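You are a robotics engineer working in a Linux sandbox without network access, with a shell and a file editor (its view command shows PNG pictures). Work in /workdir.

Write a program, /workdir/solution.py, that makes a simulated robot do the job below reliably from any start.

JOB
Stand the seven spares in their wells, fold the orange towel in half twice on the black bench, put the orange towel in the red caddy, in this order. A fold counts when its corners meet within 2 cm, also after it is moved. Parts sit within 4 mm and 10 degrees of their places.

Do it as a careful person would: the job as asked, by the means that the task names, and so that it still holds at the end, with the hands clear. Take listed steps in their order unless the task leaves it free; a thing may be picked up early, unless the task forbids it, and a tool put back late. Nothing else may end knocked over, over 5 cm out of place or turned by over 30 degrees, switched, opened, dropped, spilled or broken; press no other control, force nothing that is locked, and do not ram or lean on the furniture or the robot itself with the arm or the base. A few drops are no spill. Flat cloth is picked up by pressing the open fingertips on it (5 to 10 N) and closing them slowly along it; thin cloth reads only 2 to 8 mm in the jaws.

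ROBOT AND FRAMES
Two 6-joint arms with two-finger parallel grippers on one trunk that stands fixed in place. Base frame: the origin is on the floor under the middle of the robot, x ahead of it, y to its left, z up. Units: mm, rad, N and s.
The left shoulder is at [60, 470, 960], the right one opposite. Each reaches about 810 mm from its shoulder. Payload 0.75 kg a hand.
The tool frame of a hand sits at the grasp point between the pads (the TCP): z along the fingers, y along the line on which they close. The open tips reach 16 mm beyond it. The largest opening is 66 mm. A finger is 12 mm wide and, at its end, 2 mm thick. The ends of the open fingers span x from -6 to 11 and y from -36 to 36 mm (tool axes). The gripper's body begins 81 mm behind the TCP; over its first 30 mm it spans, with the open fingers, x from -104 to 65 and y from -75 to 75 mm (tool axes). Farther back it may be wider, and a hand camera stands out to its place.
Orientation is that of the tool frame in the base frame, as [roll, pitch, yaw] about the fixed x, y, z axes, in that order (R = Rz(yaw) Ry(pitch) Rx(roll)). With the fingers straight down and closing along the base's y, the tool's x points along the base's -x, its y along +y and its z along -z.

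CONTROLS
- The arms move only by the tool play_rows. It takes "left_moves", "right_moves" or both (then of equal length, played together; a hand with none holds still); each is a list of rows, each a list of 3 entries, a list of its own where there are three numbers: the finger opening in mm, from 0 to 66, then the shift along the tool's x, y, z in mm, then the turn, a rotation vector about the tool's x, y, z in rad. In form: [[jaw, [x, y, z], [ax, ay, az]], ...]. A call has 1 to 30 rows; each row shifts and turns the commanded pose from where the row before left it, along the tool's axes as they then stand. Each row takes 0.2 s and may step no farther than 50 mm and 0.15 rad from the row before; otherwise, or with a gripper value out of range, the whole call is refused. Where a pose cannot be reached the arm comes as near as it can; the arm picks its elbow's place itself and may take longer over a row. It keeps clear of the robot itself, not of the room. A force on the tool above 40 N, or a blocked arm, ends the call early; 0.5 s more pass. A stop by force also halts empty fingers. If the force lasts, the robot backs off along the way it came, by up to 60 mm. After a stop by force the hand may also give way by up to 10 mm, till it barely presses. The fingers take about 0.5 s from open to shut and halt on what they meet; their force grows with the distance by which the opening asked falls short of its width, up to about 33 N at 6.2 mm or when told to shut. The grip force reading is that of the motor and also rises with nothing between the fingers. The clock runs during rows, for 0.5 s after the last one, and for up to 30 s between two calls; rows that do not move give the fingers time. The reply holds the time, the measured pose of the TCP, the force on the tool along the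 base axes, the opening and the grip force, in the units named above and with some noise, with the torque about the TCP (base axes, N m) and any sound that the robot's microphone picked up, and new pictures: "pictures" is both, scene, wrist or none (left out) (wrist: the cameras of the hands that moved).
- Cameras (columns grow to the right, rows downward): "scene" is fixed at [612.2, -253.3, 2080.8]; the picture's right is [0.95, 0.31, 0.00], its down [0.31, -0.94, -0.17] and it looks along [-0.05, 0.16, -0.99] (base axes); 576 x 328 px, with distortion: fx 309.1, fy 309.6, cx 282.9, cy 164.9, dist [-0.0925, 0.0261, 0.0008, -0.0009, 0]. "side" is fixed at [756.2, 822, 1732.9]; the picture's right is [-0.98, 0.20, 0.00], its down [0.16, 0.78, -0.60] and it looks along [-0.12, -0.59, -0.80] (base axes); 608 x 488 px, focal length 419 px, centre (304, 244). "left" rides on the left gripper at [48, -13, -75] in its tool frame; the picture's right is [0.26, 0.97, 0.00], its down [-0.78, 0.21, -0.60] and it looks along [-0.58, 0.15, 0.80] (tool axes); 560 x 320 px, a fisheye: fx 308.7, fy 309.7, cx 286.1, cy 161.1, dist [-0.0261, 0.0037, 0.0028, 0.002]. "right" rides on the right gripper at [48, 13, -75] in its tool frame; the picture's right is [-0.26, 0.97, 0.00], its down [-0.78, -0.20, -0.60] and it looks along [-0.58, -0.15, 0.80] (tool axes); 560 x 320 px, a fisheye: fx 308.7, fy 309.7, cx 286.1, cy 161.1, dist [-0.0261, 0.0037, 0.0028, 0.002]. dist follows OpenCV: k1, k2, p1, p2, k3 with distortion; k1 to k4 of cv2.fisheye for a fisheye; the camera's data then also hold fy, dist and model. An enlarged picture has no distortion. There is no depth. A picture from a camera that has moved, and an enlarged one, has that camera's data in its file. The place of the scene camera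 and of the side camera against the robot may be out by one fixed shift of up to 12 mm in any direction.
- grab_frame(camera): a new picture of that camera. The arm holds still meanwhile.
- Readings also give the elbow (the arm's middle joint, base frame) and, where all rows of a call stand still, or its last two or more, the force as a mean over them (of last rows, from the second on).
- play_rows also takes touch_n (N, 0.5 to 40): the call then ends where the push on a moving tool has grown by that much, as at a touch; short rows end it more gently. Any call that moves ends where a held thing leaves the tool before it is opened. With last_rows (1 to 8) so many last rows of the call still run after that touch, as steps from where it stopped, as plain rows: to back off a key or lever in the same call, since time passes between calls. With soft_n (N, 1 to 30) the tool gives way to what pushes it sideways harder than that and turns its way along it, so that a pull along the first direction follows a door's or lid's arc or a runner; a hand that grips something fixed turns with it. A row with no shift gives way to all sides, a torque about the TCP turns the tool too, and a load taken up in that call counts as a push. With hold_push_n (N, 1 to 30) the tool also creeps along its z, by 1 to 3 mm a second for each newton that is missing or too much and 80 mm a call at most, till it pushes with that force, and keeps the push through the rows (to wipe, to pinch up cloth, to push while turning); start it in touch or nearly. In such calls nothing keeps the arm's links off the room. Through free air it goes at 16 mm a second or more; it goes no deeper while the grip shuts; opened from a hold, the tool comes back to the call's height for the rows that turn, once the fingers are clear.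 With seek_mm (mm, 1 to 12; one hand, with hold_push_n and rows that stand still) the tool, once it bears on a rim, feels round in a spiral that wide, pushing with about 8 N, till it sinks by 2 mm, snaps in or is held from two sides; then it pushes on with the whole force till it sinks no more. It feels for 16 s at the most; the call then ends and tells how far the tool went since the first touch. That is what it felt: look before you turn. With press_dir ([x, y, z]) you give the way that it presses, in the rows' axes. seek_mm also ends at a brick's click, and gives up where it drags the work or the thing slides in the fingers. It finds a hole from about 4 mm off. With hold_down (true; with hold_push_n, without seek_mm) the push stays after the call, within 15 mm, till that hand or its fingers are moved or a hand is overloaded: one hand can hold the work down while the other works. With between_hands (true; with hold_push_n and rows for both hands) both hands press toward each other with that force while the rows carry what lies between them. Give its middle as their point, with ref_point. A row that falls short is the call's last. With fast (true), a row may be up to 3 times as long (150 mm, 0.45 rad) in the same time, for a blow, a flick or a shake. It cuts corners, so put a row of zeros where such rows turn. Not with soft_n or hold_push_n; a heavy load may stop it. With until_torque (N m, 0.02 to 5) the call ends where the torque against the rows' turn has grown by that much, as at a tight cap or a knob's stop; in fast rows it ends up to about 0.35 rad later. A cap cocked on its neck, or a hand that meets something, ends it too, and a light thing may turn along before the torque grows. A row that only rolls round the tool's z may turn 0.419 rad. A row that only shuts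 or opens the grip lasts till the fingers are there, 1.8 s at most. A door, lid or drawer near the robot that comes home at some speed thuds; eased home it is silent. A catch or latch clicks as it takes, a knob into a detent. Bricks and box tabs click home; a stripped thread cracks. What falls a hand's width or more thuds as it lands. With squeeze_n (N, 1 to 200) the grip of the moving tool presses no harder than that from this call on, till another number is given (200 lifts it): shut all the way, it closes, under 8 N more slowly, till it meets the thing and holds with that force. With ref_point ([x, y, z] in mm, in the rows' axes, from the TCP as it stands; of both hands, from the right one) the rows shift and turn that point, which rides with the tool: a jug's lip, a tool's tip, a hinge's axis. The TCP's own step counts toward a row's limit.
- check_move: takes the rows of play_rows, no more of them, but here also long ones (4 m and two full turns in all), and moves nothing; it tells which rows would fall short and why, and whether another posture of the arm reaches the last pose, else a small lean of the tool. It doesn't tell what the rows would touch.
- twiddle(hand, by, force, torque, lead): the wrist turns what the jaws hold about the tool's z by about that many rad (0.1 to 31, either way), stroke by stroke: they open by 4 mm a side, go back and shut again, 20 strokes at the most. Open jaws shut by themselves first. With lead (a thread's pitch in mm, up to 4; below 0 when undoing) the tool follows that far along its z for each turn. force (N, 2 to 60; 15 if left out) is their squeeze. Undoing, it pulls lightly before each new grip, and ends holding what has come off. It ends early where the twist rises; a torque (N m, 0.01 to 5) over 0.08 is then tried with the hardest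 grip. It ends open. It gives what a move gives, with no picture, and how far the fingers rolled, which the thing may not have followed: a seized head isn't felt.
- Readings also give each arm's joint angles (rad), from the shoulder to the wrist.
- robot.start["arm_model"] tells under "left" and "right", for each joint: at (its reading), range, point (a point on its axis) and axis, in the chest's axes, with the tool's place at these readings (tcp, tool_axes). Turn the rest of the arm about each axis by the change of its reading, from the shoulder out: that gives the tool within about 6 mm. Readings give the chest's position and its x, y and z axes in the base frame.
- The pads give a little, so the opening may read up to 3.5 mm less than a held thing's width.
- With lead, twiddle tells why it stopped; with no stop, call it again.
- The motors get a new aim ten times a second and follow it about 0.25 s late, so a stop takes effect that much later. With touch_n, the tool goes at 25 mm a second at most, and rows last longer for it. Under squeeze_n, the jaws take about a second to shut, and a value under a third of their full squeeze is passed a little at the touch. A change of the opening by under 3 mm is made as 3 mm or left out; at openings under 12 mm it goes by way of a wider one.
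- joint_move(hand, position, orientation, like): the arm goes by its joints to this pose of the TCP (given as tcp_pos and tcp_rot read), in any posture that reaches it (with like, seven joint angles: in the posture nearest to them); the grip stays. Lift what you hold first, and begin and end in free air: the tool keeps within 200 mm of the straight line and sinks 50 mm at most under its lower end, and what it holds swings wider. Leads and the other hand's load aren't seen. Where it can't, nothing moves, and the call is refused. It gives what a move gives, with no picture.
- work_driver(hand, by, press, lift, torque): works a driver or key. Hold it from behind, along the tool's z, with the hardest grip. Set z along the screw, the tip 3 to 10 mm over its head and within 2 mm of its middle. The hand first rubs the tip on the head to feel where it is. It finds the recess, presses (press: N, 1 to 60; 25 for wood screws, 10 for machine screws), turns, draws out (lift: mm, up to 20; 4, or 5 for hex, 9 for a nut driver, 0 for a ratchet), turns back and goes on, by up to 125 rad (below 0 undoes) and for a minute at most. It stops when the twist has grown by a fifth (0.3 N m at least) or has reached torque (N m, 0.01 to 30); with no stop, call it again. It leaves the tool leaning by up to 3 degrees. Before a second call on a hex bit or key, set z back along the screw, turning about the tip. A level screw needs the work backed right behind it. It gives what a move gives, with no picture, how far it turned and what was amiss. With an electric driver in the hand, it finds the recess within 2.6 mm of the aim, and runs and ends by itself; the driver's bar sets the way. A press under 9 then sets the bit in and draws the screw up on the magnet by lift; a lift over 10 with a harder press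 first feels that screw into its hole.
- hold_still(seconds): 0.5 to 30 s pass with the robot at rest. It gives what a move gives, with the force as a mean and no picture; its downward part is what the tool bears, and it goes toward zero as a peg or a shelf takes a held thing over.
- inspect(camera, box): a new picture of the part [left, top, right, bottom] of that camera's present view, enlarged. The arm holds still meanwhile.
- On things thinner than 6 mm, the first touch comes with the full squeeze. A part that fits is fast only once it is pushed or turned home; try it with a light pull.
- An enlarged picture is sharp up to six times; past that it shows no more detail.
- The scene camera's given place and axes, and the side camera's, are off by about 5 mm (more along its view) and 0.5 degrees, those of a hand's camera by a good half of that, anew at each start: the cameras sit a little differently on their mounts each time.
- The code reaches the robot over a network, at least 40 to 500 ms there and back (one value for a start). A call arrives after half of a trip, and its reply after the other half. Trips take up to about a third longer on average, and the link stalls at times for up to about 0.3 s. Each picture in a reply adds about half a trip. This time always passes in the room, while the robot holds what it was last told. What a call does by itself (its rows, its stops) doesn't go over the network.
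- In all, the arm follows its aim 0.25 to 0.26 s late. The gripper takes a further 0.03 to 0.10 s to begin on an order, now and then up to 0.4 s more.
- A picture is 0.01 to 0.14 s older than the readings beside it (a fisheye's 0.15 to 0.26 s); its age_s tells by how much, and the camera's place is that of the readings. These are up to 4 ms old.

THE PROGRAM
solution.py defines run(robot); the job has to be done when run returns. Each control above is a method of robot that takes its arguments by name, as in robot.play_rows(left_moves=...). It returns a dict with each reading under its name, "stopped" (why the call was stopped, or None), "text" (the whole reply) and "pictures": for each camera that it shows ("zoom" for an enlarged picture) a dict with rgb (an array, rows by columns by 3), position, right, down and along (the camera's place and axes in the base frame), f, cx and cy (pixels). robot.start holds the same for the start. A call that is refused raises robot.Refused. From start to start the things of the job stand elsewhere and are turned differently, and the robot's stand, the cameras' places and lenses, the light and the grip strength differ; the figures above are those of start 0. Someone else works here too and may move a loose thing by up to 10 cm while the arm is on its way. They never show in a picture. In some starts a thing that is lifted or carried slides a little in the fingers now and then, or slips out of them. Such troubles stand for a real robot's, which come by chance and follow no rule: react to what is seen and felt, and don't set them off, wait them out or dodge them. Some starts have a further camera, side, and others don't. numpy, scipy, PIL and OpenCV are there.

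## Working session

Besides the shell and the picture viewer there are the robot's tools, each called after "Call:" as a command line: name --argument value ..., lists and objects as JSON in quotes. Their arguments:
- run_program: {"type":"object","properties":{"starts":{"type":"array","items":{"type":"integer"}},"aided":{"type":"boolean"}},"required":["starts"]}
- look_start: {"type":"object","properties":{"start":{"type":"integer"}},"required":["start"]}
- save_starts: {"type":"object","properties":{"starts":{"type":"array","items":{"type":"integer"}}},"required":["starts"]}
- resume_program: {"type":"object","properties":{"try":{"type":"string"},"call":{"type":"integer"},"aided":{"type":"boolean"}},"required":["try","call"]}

Start 0 reads:
clock: 0.0
left_tcp_pos: [373.5, 187.1, 998.0]
left_tcp_rot: [3.126, -0.017, 3.14]
left_contact_force: [-0.2, -0.1, -0.6]
left_ft_torque: [0.03, -0.02, 0.07]
left_width: 66.0
left_grasp_force: 0.0
left_joint angles: [0.735, 0.241, 0.0, 1.461, 0.0, 1.463, 0.731]
left_elbow: [156.0, 383.2, 1237.1]
right_tcp_pos: [280.8, -64.6, 1060.6]
right_tcp_rot: [-3.123, -0.011, -3.135]
right_contact_force: [-0.2, -0.5, 0.3]
right_ft_torque: [-0.03, 0.01, 0.01]
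right_width: 66.0
right_grasp_force: 0.1
right_joint angles: [1.072, 0.391, 0.0, 1.026, 0.0, 1.747, 1.063]
right_elbow: [140.9, -320.8, 1215.0]
chest position: [-0.0, 0.0, 960.1]
chest axes: [[1.0, 0.0, 0.0], [0.0, 1.0, 0.0], [0.0, 0.0, 1.0]]
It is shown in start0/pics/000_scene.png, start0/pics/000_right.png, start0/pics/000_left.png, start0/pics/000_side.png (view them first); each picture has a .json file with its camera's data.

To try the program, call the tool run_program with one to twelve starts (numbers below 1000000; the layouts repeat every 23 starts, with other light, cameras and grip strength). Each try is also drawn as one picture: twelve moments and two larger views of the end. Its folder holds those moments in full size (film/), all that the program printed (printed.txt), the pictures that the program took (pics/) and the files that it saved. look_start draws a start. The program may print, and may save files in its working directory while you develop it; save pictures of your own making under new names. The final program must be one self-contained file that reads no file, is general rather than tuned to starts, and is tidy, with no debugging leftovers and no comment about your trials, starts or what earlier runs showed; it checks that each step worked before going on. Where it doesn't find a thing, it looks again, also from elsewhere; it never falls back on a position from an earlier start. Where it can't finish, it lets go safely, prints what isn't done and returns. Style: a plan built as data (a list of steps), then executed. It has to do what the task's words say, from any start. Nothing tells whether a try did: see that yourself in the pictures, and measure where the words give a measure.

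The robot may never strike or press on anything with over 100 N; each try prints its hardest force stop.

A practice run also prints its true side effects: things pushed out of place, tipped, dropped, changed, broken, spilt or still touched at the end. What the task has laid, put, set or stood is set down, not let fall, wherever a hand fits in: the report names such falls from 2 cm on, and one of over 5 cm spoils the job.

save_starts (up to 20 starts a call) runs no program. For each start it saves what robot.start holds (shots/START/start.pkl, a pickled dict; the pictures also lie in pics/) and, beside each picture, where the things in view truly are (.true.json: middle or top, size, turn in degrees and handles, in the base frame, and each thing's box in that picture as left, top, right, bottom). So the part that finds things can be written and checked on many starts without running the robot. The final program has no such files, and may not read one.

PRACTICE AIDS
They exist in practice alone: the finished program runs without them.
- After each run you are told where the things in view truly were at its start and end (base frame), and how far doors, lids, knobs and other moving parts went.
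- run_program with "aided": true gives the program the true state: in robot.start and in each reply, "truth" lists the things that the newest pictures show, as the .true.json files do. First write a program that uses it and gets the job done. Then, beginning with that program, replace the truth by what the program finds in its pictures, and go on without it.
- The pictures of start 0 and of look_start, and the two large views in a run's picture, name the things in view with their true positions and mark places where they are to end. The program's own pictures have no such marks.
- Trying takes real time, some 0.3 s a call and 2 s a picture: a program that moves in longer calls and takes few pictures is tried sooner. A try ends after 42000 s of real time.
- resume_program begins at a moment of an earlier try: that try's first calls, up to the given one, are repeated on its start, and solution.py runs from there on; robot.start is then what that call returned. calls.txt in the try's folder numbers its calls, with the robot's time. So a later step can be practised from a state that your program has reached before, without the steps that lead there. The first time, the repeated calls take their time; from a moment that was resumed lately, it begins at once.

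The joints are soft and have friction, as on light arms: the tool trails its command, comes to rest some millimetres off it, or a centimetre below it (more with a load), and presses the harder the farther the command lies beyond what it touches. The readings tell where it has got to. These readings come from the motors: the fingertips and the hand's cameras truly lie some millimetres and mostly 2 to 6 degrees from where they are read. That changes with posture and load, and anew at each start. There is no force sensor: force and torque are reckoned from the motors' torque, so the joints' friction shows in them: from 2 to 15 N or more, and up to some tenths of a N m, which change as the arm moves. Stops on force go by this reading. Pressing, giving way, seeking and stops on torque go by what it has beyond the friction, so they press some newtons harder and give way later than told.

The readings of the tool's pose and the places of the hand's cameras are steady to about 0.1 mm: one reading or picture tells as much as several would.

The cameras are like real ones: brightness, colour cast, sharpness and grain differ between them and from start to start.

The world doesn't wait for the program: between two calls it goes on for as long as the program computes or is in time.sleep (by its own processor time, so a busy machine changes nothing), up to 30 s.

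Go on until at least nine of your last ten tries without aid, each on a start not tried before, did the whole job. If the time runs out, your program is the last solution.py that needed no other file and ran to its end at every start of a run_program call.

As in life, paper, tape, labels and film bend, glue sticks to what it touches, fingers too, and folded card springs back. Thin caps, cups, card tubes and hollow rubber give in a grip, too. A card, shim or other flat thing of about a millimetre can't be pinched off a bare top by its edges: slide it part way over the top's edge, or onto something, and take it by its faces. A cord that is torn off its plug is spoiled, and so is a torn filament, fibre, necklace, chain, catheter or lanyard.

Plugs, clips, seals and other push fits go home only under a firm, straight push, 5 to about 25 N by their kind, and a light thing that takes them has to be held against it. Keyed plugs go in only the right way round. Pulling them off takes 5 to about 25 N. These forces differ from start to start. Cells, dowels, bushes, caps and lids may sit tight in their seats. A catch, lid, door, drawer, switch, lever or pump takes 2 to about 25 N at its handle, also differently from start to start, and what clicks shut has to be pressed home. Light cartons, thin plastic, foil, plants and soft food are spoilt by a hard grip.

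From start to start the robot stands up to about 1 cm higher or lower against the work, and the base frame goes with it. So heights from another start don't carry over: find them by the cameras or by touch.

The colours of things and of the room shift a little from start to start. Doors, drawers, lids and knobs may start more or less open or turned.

```bash
cd /workdir; ls -laR . | head -50; cat start0/pics/*.json; nproc; free -g; python3 -c "import cv2, numpy, scipy; print(cv2.__version__, numpy.__version__, scipy.__version__)"
```

```text
.:
total 16
drwxr-xr-x  4 agent agent 4096 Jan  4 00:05 .
drwxr-xr-x 22 root  root  4096 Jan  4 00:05 ..
drwxr-xr-x  2 agent agent 4096 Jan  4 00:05 pics
drwxr-xr-x  3 agent agent 4096 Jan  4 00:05 start0

./pics:
total 8
drwxr-xr-x 2 agent agent 4096 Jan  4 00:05 .
drwxr-xr-x 4 agent agent 4096 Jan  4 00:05 ..

./start0:
total 12
drwxr-xr-x 3 agent agent 4096 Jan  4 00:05 .
drwxr-xr-x 4 agent agent 4096 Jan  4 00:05 ..
drwxr-xr-x 2 agent agent 4096 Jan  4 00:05 pics

./start0/pics:
total 1192
drwxr-xr-x 2 agent agent   4096 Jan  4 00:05 .
drwxr-xr-x 3 agent agent   4096 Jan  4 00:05 ..
-rw-r--r-- 1 agent agent    270 Jan  1  1970 000_left.json
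-rw-r--r-- 1 agent agent 275875 Jan  1  1970 000_left.png
-rw-r--r-- 1 agent agent    272 Jan  1  1970 000_right.json
-rw-r--r-- 1 agent agent 253751 Jan  1  1970 000_right.png
-rw-r--r-- 1 agent agent    273 Jan  1  1970 000_scene.json
-rw-r--r-- 1 agent agent 263866 Jan  1  1970 000_scene.png
-rw-r--r-- 1 agent agent    195 Jan  1  1970 000_side.json
-rw-r--r-- 1 agent agent 396021 Jan  1  1970 000_side.png
{"position": [326.5, 173.0, 1073.0], "right": [-0.2546, 0.9668, 0.0211], "down": [0.7857, 0.1941, 0.5874], "along": [0.5638, 0.1662, -0.809], "f": 308.7, "cx": 286.1, "cy": 161.1, "fy": 309.7, "dist": [-0.0261, 0.0037, 0.0028, 0.002], "model": "fisheye", "age_s": 0.207}{"position": [233.6, -50.7, 1134.6], "right": [0.2477, 0.9687, -0.019], "down": [0.7829, -0.1886, 0.5928], "along": [0.5706, -0.1618, -0.8051], "f": 308.7, "cx": 286.1, "cy": 161.1, "fy": 309.7, "dist": [-0.0261, 0.0037, 0.0028, 0.002], "model": "fisheye", "age_s": 0.191}{"position": [612.2, -253.3, 2080.8], "right": [0.9494, 0.314, 0.0], "down": [0.3094, -0.9354, -0.1712], "along": [-0.0538, 0.1625, -0.9852], "f": 309.1, "cx": 282.9, "cy": 164.9, "fy": 309.6, "dist": [-0.0925, 0.0261, 0.0008, -0.0009, 0], "model": "radial", "age_s": 0.09}{"position": [756.2, 822.0, 1732.9], "right": [-0.9799, 0.1996, 0.0], "down": [0.1593, 0.7823, -0.6022], "along": [-0.1202, -0.5901, -0.7984], "f": 418.9, "cx": 304.0, "cy": 244.0, "age_s": 0.09}2
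               total        used        free      shared  buff/cache   available
Mem:               3           0           3           0           0           3
Swap:              0           0           0
4.12.0 2.3.5 1.16.1
```

View /workdir/start0/pics/000_scene.png

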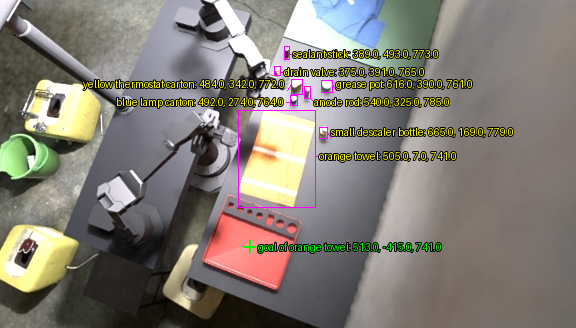

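View /workdir/start0/pics/000_side.png

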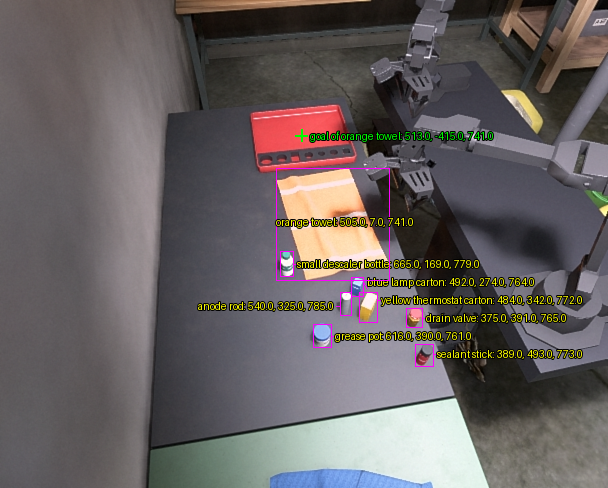

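View /workdir/start0/pics/000_left.png

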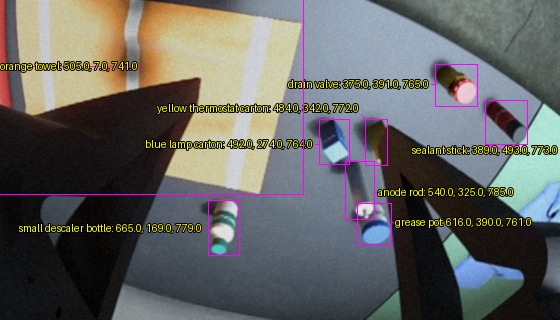

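View /workdir/start0/pics/000_right.png

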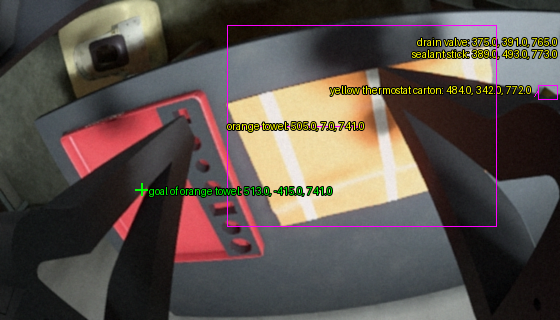

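Call:
save_starts --starts '[0,1,2,3,4,5,6,7,8,9,10,11,12,13,14,15,16,17,18,19]'

```text
shots/0: start.pkl, pics/000_scene.true.json, pics/000_right.true.json, pics/000_left.true.json, pics/000_side.true.json
shots/1: start.pkl, pics/000_scene.true.json, pics/000_right.true.json, pics/000_left.true.json, pics/000_side.true.json
shots/2: start.pkl, pics/000_scene.true.json, pics/000_right.true.json, pics/000_left.true.json, pics/000_side.true.json
shots/3: start.pkl, pics/000_scene.true.json, pics/000_right.true.json, pics/000_left.true.json, pics/000_side.true.json
shots/4: start.pkl, pics/000_scene.true.json, pics/000_right.true.json, pics/000_left.true.json, pics/000_side.true.json
shots/5: start.pkl, pics/000_scene.true.json, pics/000_right.true.json, pics/000_left.true.json, pics/000_side.true.json
shots/6: start.pkl, pics/000_scene.true.json, pics/000_right.true.json, pics/000_left.true.json, pics/000_side.true.json
shots/7: start.pkl, pics/000_scene.true.json, pics/000_right.true.json, pics/000_left.true.json, pics/000_side.true.json
shots/8: start.pkl, pics/000_scene.true.json, pics/000_right.true.json, pics/000_left.true.json, pics/000_side.true.json
shots/9: start.pkl, pics/000_scene.true.json, pics/000_right.true.json, pics/000_left.true.json, pics/000_side.true.json
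shots/10: start.pkl, pics/000_scene.true.json, pics/000_right.true.json, pics/000_left.true.json, pics/000_side.true.json
shots/11: start.pkl, pics/000_scene.true.json, pics/000_right.true.json, pics/000_left.true.json, pics/000_side.true.json
shots/12: start.pkl, pics/000_scene.true.json, pics/000_right.true.json, pics/000_left.true.json, pics/000_side.true.json
shots/13: start.pkl, pics/000_scene.true.json, pics/000_right.true.json, pics/000_left.true.json, pics/000_side.true.json
shots/14: start.pkl, pics/000_scene.true.json, pics/000_right.true.json, pics/000_left.true.json, pics/000_side.true.json
shots/15: start.pkl, pics/000_scene.true.json, pics/000_right.true.json, pics/000_left.true.json, pics/000_side.true.json
shots/16: start.pkl, pics/000_scene.true.json, pics/000_right.true.json, pics/000_left.true.json, pics/000_side.true.json
shots/17: start.pkl, pics/000_scene.true.json, pics/000_right.true.json, pics/000_left.true.json, pics/000_side.true.json
shots/18: start.pkl, pics/000_scene.true.json, pics/000_right.true.json, pics/000_left.true.json, pics/000_side.true.json
shots/19: start.pkl, pics/000_scene.true.json, pics/000_right.true.json, pics/000_left.true.json, pics/000_side.true.json
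```

Call:
look_start --start 1

```text
clock: 0.0
left_tcp_pos: [430.4, 396.7, 1019.2]
left_tcp_rot: [3.136, -0.019, -3.141]
left_contact_force: [1.1, 0.1, -0.1]
left_ft_torque: [0.03, -0.04, -0.02]
left_width: 66.0
left_grasp_force: 0.0
left_joint angles: [0.197, 0.082, 0.0, 1.607, -0.002, 1.473, 0.195]
left_elbow: [142.0, 454.1, 1254.1]
right_tcp_pos: [346.8, -57.3, 993.4]
right_tcp_rot: [-3.121, -0.014, -3.135]
right_contact_force: [0.4, 0.5, -0.5]
right_ft_torque: [0.02, 0.0, 0.02]
right_width: 66.0
right_grasp_force: 0.2
right_joint angles: [0.963, 0.55, 0.0, 0.993, 0.002, 1.625, 0.955]
right_elbow: [179.0, -299.0, 1184.9]
chest position: [0.1, -0.1, 960.0]
chest axes: [[1.0, 0.0, 0.0], [0.0, 1.0, 0.0], [0.0, 0.0, 1.0]]
pictures: runs/002_start1/pics/000_scene.png, runs/002_start1/pics/000_right.png, runs/002_start1/pics/000_left.png, runs/002_start1/pics/000_side.png
```

```bash
cd /workdir; ls -R shots/0; cat shots/0/pics/000_scene.true.json; echo; cat shots/1/pics/000_scene.true.json; python3 -c "
import pickle
d=pickle.load(open('shots/0/start.pkl','rb'))
for k,v in d.items():
    if k=='pictures':
        for c,p in v.items(): print(c,{a:(b.shape if a=='rgb' else b) for a,b in p.items()})
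    else: print(k,v)
"
```

```text
shots/0:
pics
start.pkl

shots/0/pics:
000_left.json
000_left.png
000_left.true.json
000_right.json
000_right.png
000_right.true.json
000_scene.json
000_scene.png
000_scene.true.json
000_side.json
000_side.png
000_side.true.json
{"time_s": 0.0, "things": [{"name": "grease pot", "centre": [616.0, 390.0, 761.0], "size": [42.0, 42.0, 48.0], "yaw": 169.0, "tilt": 0, "foot_top_z": [737.0, 785.0], "box": [321, 80, 332, 92]}, {"name": "small descaler bottle", "centre": [665.0, 169.0, 779.0], "size": [34.0, 34.0, 84.0], "yaw": -12.0, "tilt": 0, "foot_top_z": [737.0, 821.0], "box": [319, 127, 327, 138]}, {"name": "yellow thermostat carton", "centre": [484.0, 342.0, 772.0], "size": [44.0, 26.0, 70.0], "yaw": 51.0, "tilt": 0, "foot_top_z": [737.0, 807.0], "box": [291, 79, 302, 94]}, {"name": "drain valve", "centre": [375.0, 391.0, 765.0], "size": [28.0, 32.0, 56.0], "yaw": 23.0, "tilt": 0, "foot_top_z": [737.0, 793.0], "box": [274, 66, 280, 75]}, {"name": "anode rod", "centre": [540.0, 325.0, 785.0], "size": [22.0, 22.0, 97.0], "yaw": -77.0, "tilt": 0, "foot_top_z": [737.0, 834.0], "box": [304, 86, 310, 98]}, {"name": "sealant stick", "centre": [389.0, 493.0, 773.0], "size": [26.0, 26.0, 72.0], "yaw": 89.0, "tilt": 0, "foot_top_z": [737.0, 809.0], "box": [284, 46, 289, 59]}, {"name": "blue lamp carton", "centre": [492.0, 274.0, 764.0], "size": [22.0, 22.0, 55.0], "yaw": 52.0, "tilt": 0, "foot_top_z": [737.0, 792.0], "box": [290, 95, 297, 105]}, {"name": "orange towel", "centre": [505.0, 7.0, 741.0], "corners": [[385.0, -198.0, 740.0], [638.0, -187.0, 742.0], [619.0, 211.0, 740.0], [375.0, 200.0, 740.0]], "top_z": 754.0, "own_corners": [[385.0, -198.0, 740.0], [638.0, -187.0, 742.0], [619.0, 211.0, 740.0], [375.0, 200.0, 740.0]], "lies_open": 0.97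, "box": [238, 110, 315, 207]}, {"name": "black bench", "top": [664.0, -25.0, 737.0], "size": [1180.0, 680.0], "yaw": -92.0}, {"name": "red caddy", "top": [513.0, -415.0, 741.0], "size": [218.0, 330.0], "yaw": -92.0}]}
{"time_s": 0.0, "things": [{"name": "grease pot", "centre": [610.0, 338.0, 768.0], "size": [42.0, 42.0, 48.0], "yaw": 177.0, "tilt": 0, "foot_top_z": [744.0, 792.0], "box": [316, 99, 327, 112]}, {"name": "small descaler bottle", "centre": [305.0, 315.0, 786.0], "size": [34.0, 34.0, 84.0], "yaw": -118.0, "tilt": 0, "foot_top_z": [744.0, 828.0], "box": [249, 77, 257, 90]}, {"name": "yellow thermostat carton", "centre": [424.0, 337.0, 779.0], "size": [44.0, 26.0, 70.0], "yaw": -13.0, "tilt": 0, "foot_top_z": [744.0, 814.0], "box": [275, 81, 287, 97]}, {"name": "drain valve", "centre": [415.0, 518.0, 772.0], "size": [28.0, 32.0, 56.0], "yaw": 112.0, "tilt": 0, "foot_top_z": [744.0, 800.0], "box": [292, 48, 299, 59]}, {"name": "anode rod", "centre": [431.0, 416.0, 793.0], "size": [22.0, 22.0, 97.0], "yaw": -47.0, "tilt": 0, "foot_top_z": [744.0, 841.0], "box": [287, 67, 293, 80]}, {"name": "sealant stick", "centre": [583.0, 497.0, 780.0], "size": [26.0, 26.0, 72.0], "yaw": -133.0, "tilt": 0, "foot_top_z": [744.0, 816.0], "box": [325, 63, 334, 76]}, {"name": "blue lamp carton", "centre": [466.0, 515.0, 772.0], "size": [22.0, 22.0, 55.0], "yaw": 95.0, "tilt": 0, "foot_top_z": [744.0, 799.0], "box": [302, 52, 309, 63]}, {"name": "orange towel", "centre": [422.0, 80.0, 749.0], "corners": [[326.0, -136.0, 747.0], [576.0, -98.0, 750.0], [514.0, 295.0, 747.0], [272.0, 259.0, 747.0]], "top_z": 762.0, "own_corners": [[326.0, -136.0, 747.0], [576.0, -98.0, 750.0], [514.0, 295.0, 747.0], [272.0, 259.0, 747.0]], "lies_open": 0.97, "box": [216, 95, 297, 199]}, {"name": "black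 bench", "top": [631.0, 43.0, 744.0], "size": [1180.0, 680.0], "yaw": -85.0}, {"name": "red caddy", "top": [530.0, -363.0, 748.0], "size": [218.0, 330.0], "yaw": -85.0}, {"name": "red caddy", "centre": [527.0, -327.0, 759.0], "size": [300.0, 340.0, 30.0], "yaw": -85.0, "tilt": 0, "foot_top_z": [744.0, 774.0], "box": [189, 198, 293, 297]}]}stopped None
text clock: 0.0
left_tcp_pos: [373.5, 187.1, 998.0]
left_tcp_rot: [3.126, -0.017, 3.14]
left_contact_force: [-0.2, -0.1, -0.6]
left_ft_torque: [0.03, -0.02, 0.07]
left_width: 66.0
left_grasp_force: 0.0
left_joint angles: [0.735, 0.241, 0.0, 1.461, 0.0, 1.463, 0.731]
left_elbow: [156.0, 383.2, 1237.1]
right_tcp_pos: [280.8, -64.6, 1060.6]
right_tcp_rot: [-3.123, -0.011, -3.135]
right_contact_force: [-0.2, -0.5, 0.3]
right_ft_torque: [-0.03, 0.01, 0.01]
right_width: 66.0
right_grasp_force: 0.1
right_joint angles: [1.072, 0.391, 0.0, 1.026, 0.0, 1.747, 1.063]
right_elbow: [140.9, -320.8, 1215.0]
chest position: [-0.0, 0.0, 960.1]
chest axes: [[1.0, 0.0, 0.0], [0.0, 1.0, 0.0], [0.0, 0.0, 1.0]]
clock 0.0
left_tcp_pos [373.5, 187.1, 998.0]
left_tcp_rot [3.126, -0.017, 3.14]
left_contact_force [-0.2, -0.1, -0.6]
left_ft_torque [0.03, -0.02, 0.07]
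left_width 66.0
left_grasp_force 0.0
left_joint angles [0.735, 0.241, 0.0, 1.461, 0.0, 1.463, 0.731]
left_elbow [156.0, 383.2, 1237.1]
right_tcp_pos [280.8, -64.6, 1060.6]
right_tcp_rot [-3.123, -0.011, -3.135]
right_contact_force [-0.2, -0.5, 0.3]
right_ft_torque [-0.03, 0.01, 0.01]
right_width 66.0
right_grasp_force 0.1
right_joint angles [1.072, 0.391, 0.0, 1.026, 0.0, 1.747, 1.063]
right_elbow [140.9, -320.8, 1215.0]
chest position [-0.0, 0.0, 960.1]
chest axes [[1.0, 0.0, 0.0], [0.0, 1.0, 0.0], [0.0, 0.0, 1.0]]
scene {'position': array([ 612.2, -253.3, 2080.8]), 'right': array([0.9494, 0.314 , 0.    ]), 'down': array([ 0.3094, -0.9354, -0.1712]), 'along': array([-0.0538,  0.1625, -0.9852]), 'f': 309.1, 'cx': 282.9, 'cy': 164.9, 'fy': 309.6, 'dist': array([-0.0925,  0.0261,  0.0008, -0.0009,  0.    ]), 'model': 'radial', 'age_s': 0.09, 'rgb': (328, 576, 3)}
right {'position': array([ 233.6,  -50.7, 1134.6]), 'right': array([ 0.2477,  0.9687, -0.019 ]), 'down': array([ 0.7829, -0.1886,  0.5928]), 'along': array([ 0.5706, -0.1618, -0.8051]), 'f': 308.7, 'cx': 286.1, 'cy': 161.1, 'fy': 309.7, 'dist': array([-0.0261,  0.0037,  0.0028,  0.002 ]), 'model': 'fisheye', 'age_s': 0.191, 'rgb': (320, 560, 3)}
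left {'position': array([ 326.5,  173. , 1073. ]), 'right': array([-0.2546,  0.9668,  0.0211]), 'down': array([0.7857, 0.1941, 0.5874]), 'along': array([ 0.5638,  0.1662, -0.809 ]), 'f': 308.7, 'cx': 286.1, 'cy': 161.1, 'fy': 309.7, 'dist': array([-0.0261,  0.0037,  0.0028,  0.002 ]), 'model': 'fisheye', 'age_s': 0.207, 'rgb': (320, 560, 3)}
side {'position': array([ 756.2,  822. , 1732.9]), 'right': array([-0.9799,  0.1996,  0.    ]), 'down': array([ 0.1593,  0.7823, -0.6022]), 'along': array([-0.1202, -0.5901, -0.7984]), 'f': 418.9, 'cx': 304.0, 'cy': 244.0, 'age_s': 0.09, 'rgb': (488, 608, 3)}
arm_model {'left': {'at': [0.73391, 0.24103, 0.0, 1.46171, 0.00035, 1.46259, 0.73112], 'range': [[-3.05433, 3.05433], [-1.81514, 1.22173], [0.0, 0.0], [0.03491, 3.10669], [-3.05433, 3.05433], [-1.8326, 2.19911], [-3.05433, 3.05433]], 'point': [[60.0, 470.0, -48.0], [60.0, 470.0, 0.0], [60.0, 470.0, 0.0], [156.1, 383.3, 277.1], [303.3, 250.5, 250.8], [376.9, 184.1, 237.7], [375.1, 185.7, 133.0]], 'axis': [[0.0, 0.0, -1.0], [0.6698, 0.7425, 0.0], [0.0, 0.0, 0.0], [0.6698, 0.7425, 0.0], [-0.7361, 0.664, 0.1314], [0.6698, 0.7426, -0.0004], [0.0178, -0.0155, 0.9997]], 'slides': [False, False, False, False, False, False, False], 'tcp': [373.4, 187.2, 38.0], 'tool_axes': [[-0.9999, 0.0018, 0.0171], [0.0021, 0.9999, 0.0155], [-0.017, 0.0155, -0.9997]]}, 'right': {'at': [1.07163, 0.39183, 0.0, 1.02573, 0.00052, 1.74655, 1.06308], 'range': [[-3.05433, 3.05433], [-1.81514, 1.22173], [0.0, 0.0], [0.03491, 3.10669], [-3.05433, 3.05433], [-1.8326, 2.19911], [-3.05433, 3.05433]], 'point': [[60.0, -470.0, -48.1], [60.0, -470.0, 0.0], [60.0, -470.0, 0.0], [141.2, -321.1, 254.5], [235.8, -147.5, 285.1], [283.1, -60.8, 300.3], [281.9, -62.8, 195.6]], 'axis': [[0.0, 0.0, 1.0], [-0.878, 0.4786, 0.0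], [0.0, 0.0, 0.0], [-0.878, 0.4786, 0.0], [0.473, 0.8677, 0.1527], [-0.8781, 0.4786, 0.0006], [-0.0112, -0.0194, -0.9998]], 'slides': [False, False, False, False, False, False, False], 'tcp': [280.9, -64.6, 100.6], 'tool_axes': [[-0.9999, -0.0078, 0.0106], [-0.008, 0.9998, -0.0193], [-0.0104, -0.0194, -0.9998]]}}
```

Call:
save_starts --starts '[20,21,22,23,24,25,26,27,28,29,30,31,32,33,34,35,36,37,38,39]'

```text
shots/20: start.pkl, pics/000_scene.true.json, pics/000_right.true.json, pics/000_left.true.json, pics/000_side.true.json
shots/21: start.pkl, pics/000_scene.true.json, pics/000_right.true.json, pics/000_left.true.json, pics/000_side.true.json
shots/22: start.pkl, pics/000_scene.true.json, pics/000_right.true.json, pics/000_left.true.json, pics/000_side.true.json
shots/23: start.pkl, pics/000_scene.true.json, pics/000_right.true.json, pics/000_left.true.json, pics/000_side.true.json
shots/24: start.pkl, pics/000_scene.true.json, pics/000_right.true.json, pics/000_left.true.json, pics/000_side.true.json
shots/25: start.pkl, pics/000_scene.true.json, pics/000_right.true.json, pics/000_left.true.json, pics/000_side.true.json
shots/26: start.pkl, pics/000_scene.true.json, pics/000_right.true.json, pics/000_left.true.json, pics/000_side.true.json
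shots/27: start.pkl, pics/000_scene.true.json, pics/000_right.true.json, pics/000_left.true.json, pics/000_side.true.json
shots/28: start.pkl, pics/000_scene.true.json, pics/000_right.true.json, pics/000_left.true.json, pics/000_side.true.json
shots/29: start.pkl, pics/000_scene.true.json, pics/000_right.true.json, pics/000_left.true.json, pics/000_side.true.json
shots/30: start.pkl, pics/000_scene.true.json, pics/000_right.true.json, pics/000_left.true.json, pics/000_side.true.json
shots/31: start.pkl, pics/000_scene.true.json, pics/000_right.true.json, pics/000_left.true.json, pics/000_side.true.json
shots/32: start.pkl, pics/000_scene.true.json, pics/000_right.true.json, pics/000_left.true.json, pics/000_side.true.json
shots/33: start.pkl, pics/000_scene.true.json, pics/000_right.true.json, pics/000_left.true.json, pics/000_side.true.json
shots/34: start.pkl, pics/000_scene.true.json, pics/000_right.true.json, pics/000_left.true.json, pics/000_side.true.json
shots/35: start.pkl, pics/000_scene.true.json, pics/000_right.true.json, pics/000_left.true.json, pics/000_side.true.json
shots/36: start.pkl, pics/000_scene.true.json, pics/000_right.true.json, pics/000_left.true.json, pics/000_side.true.json
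shots/37: start.pkl, pics/000_scene.true.json, pics/000_right.true.json, pics/000_left.true.json, pics/000_side.true.json
shots/38: start.pkl, pics/000_scene.true.json, pics/000_right.true.json, pics/000_left.true.json, pics/000_side.true.json
shots/39: start.pkl, pics/000_scene.true.json, pics/000_right.true.json, pics/000_left.true.json, pics/000_side.true.json
```

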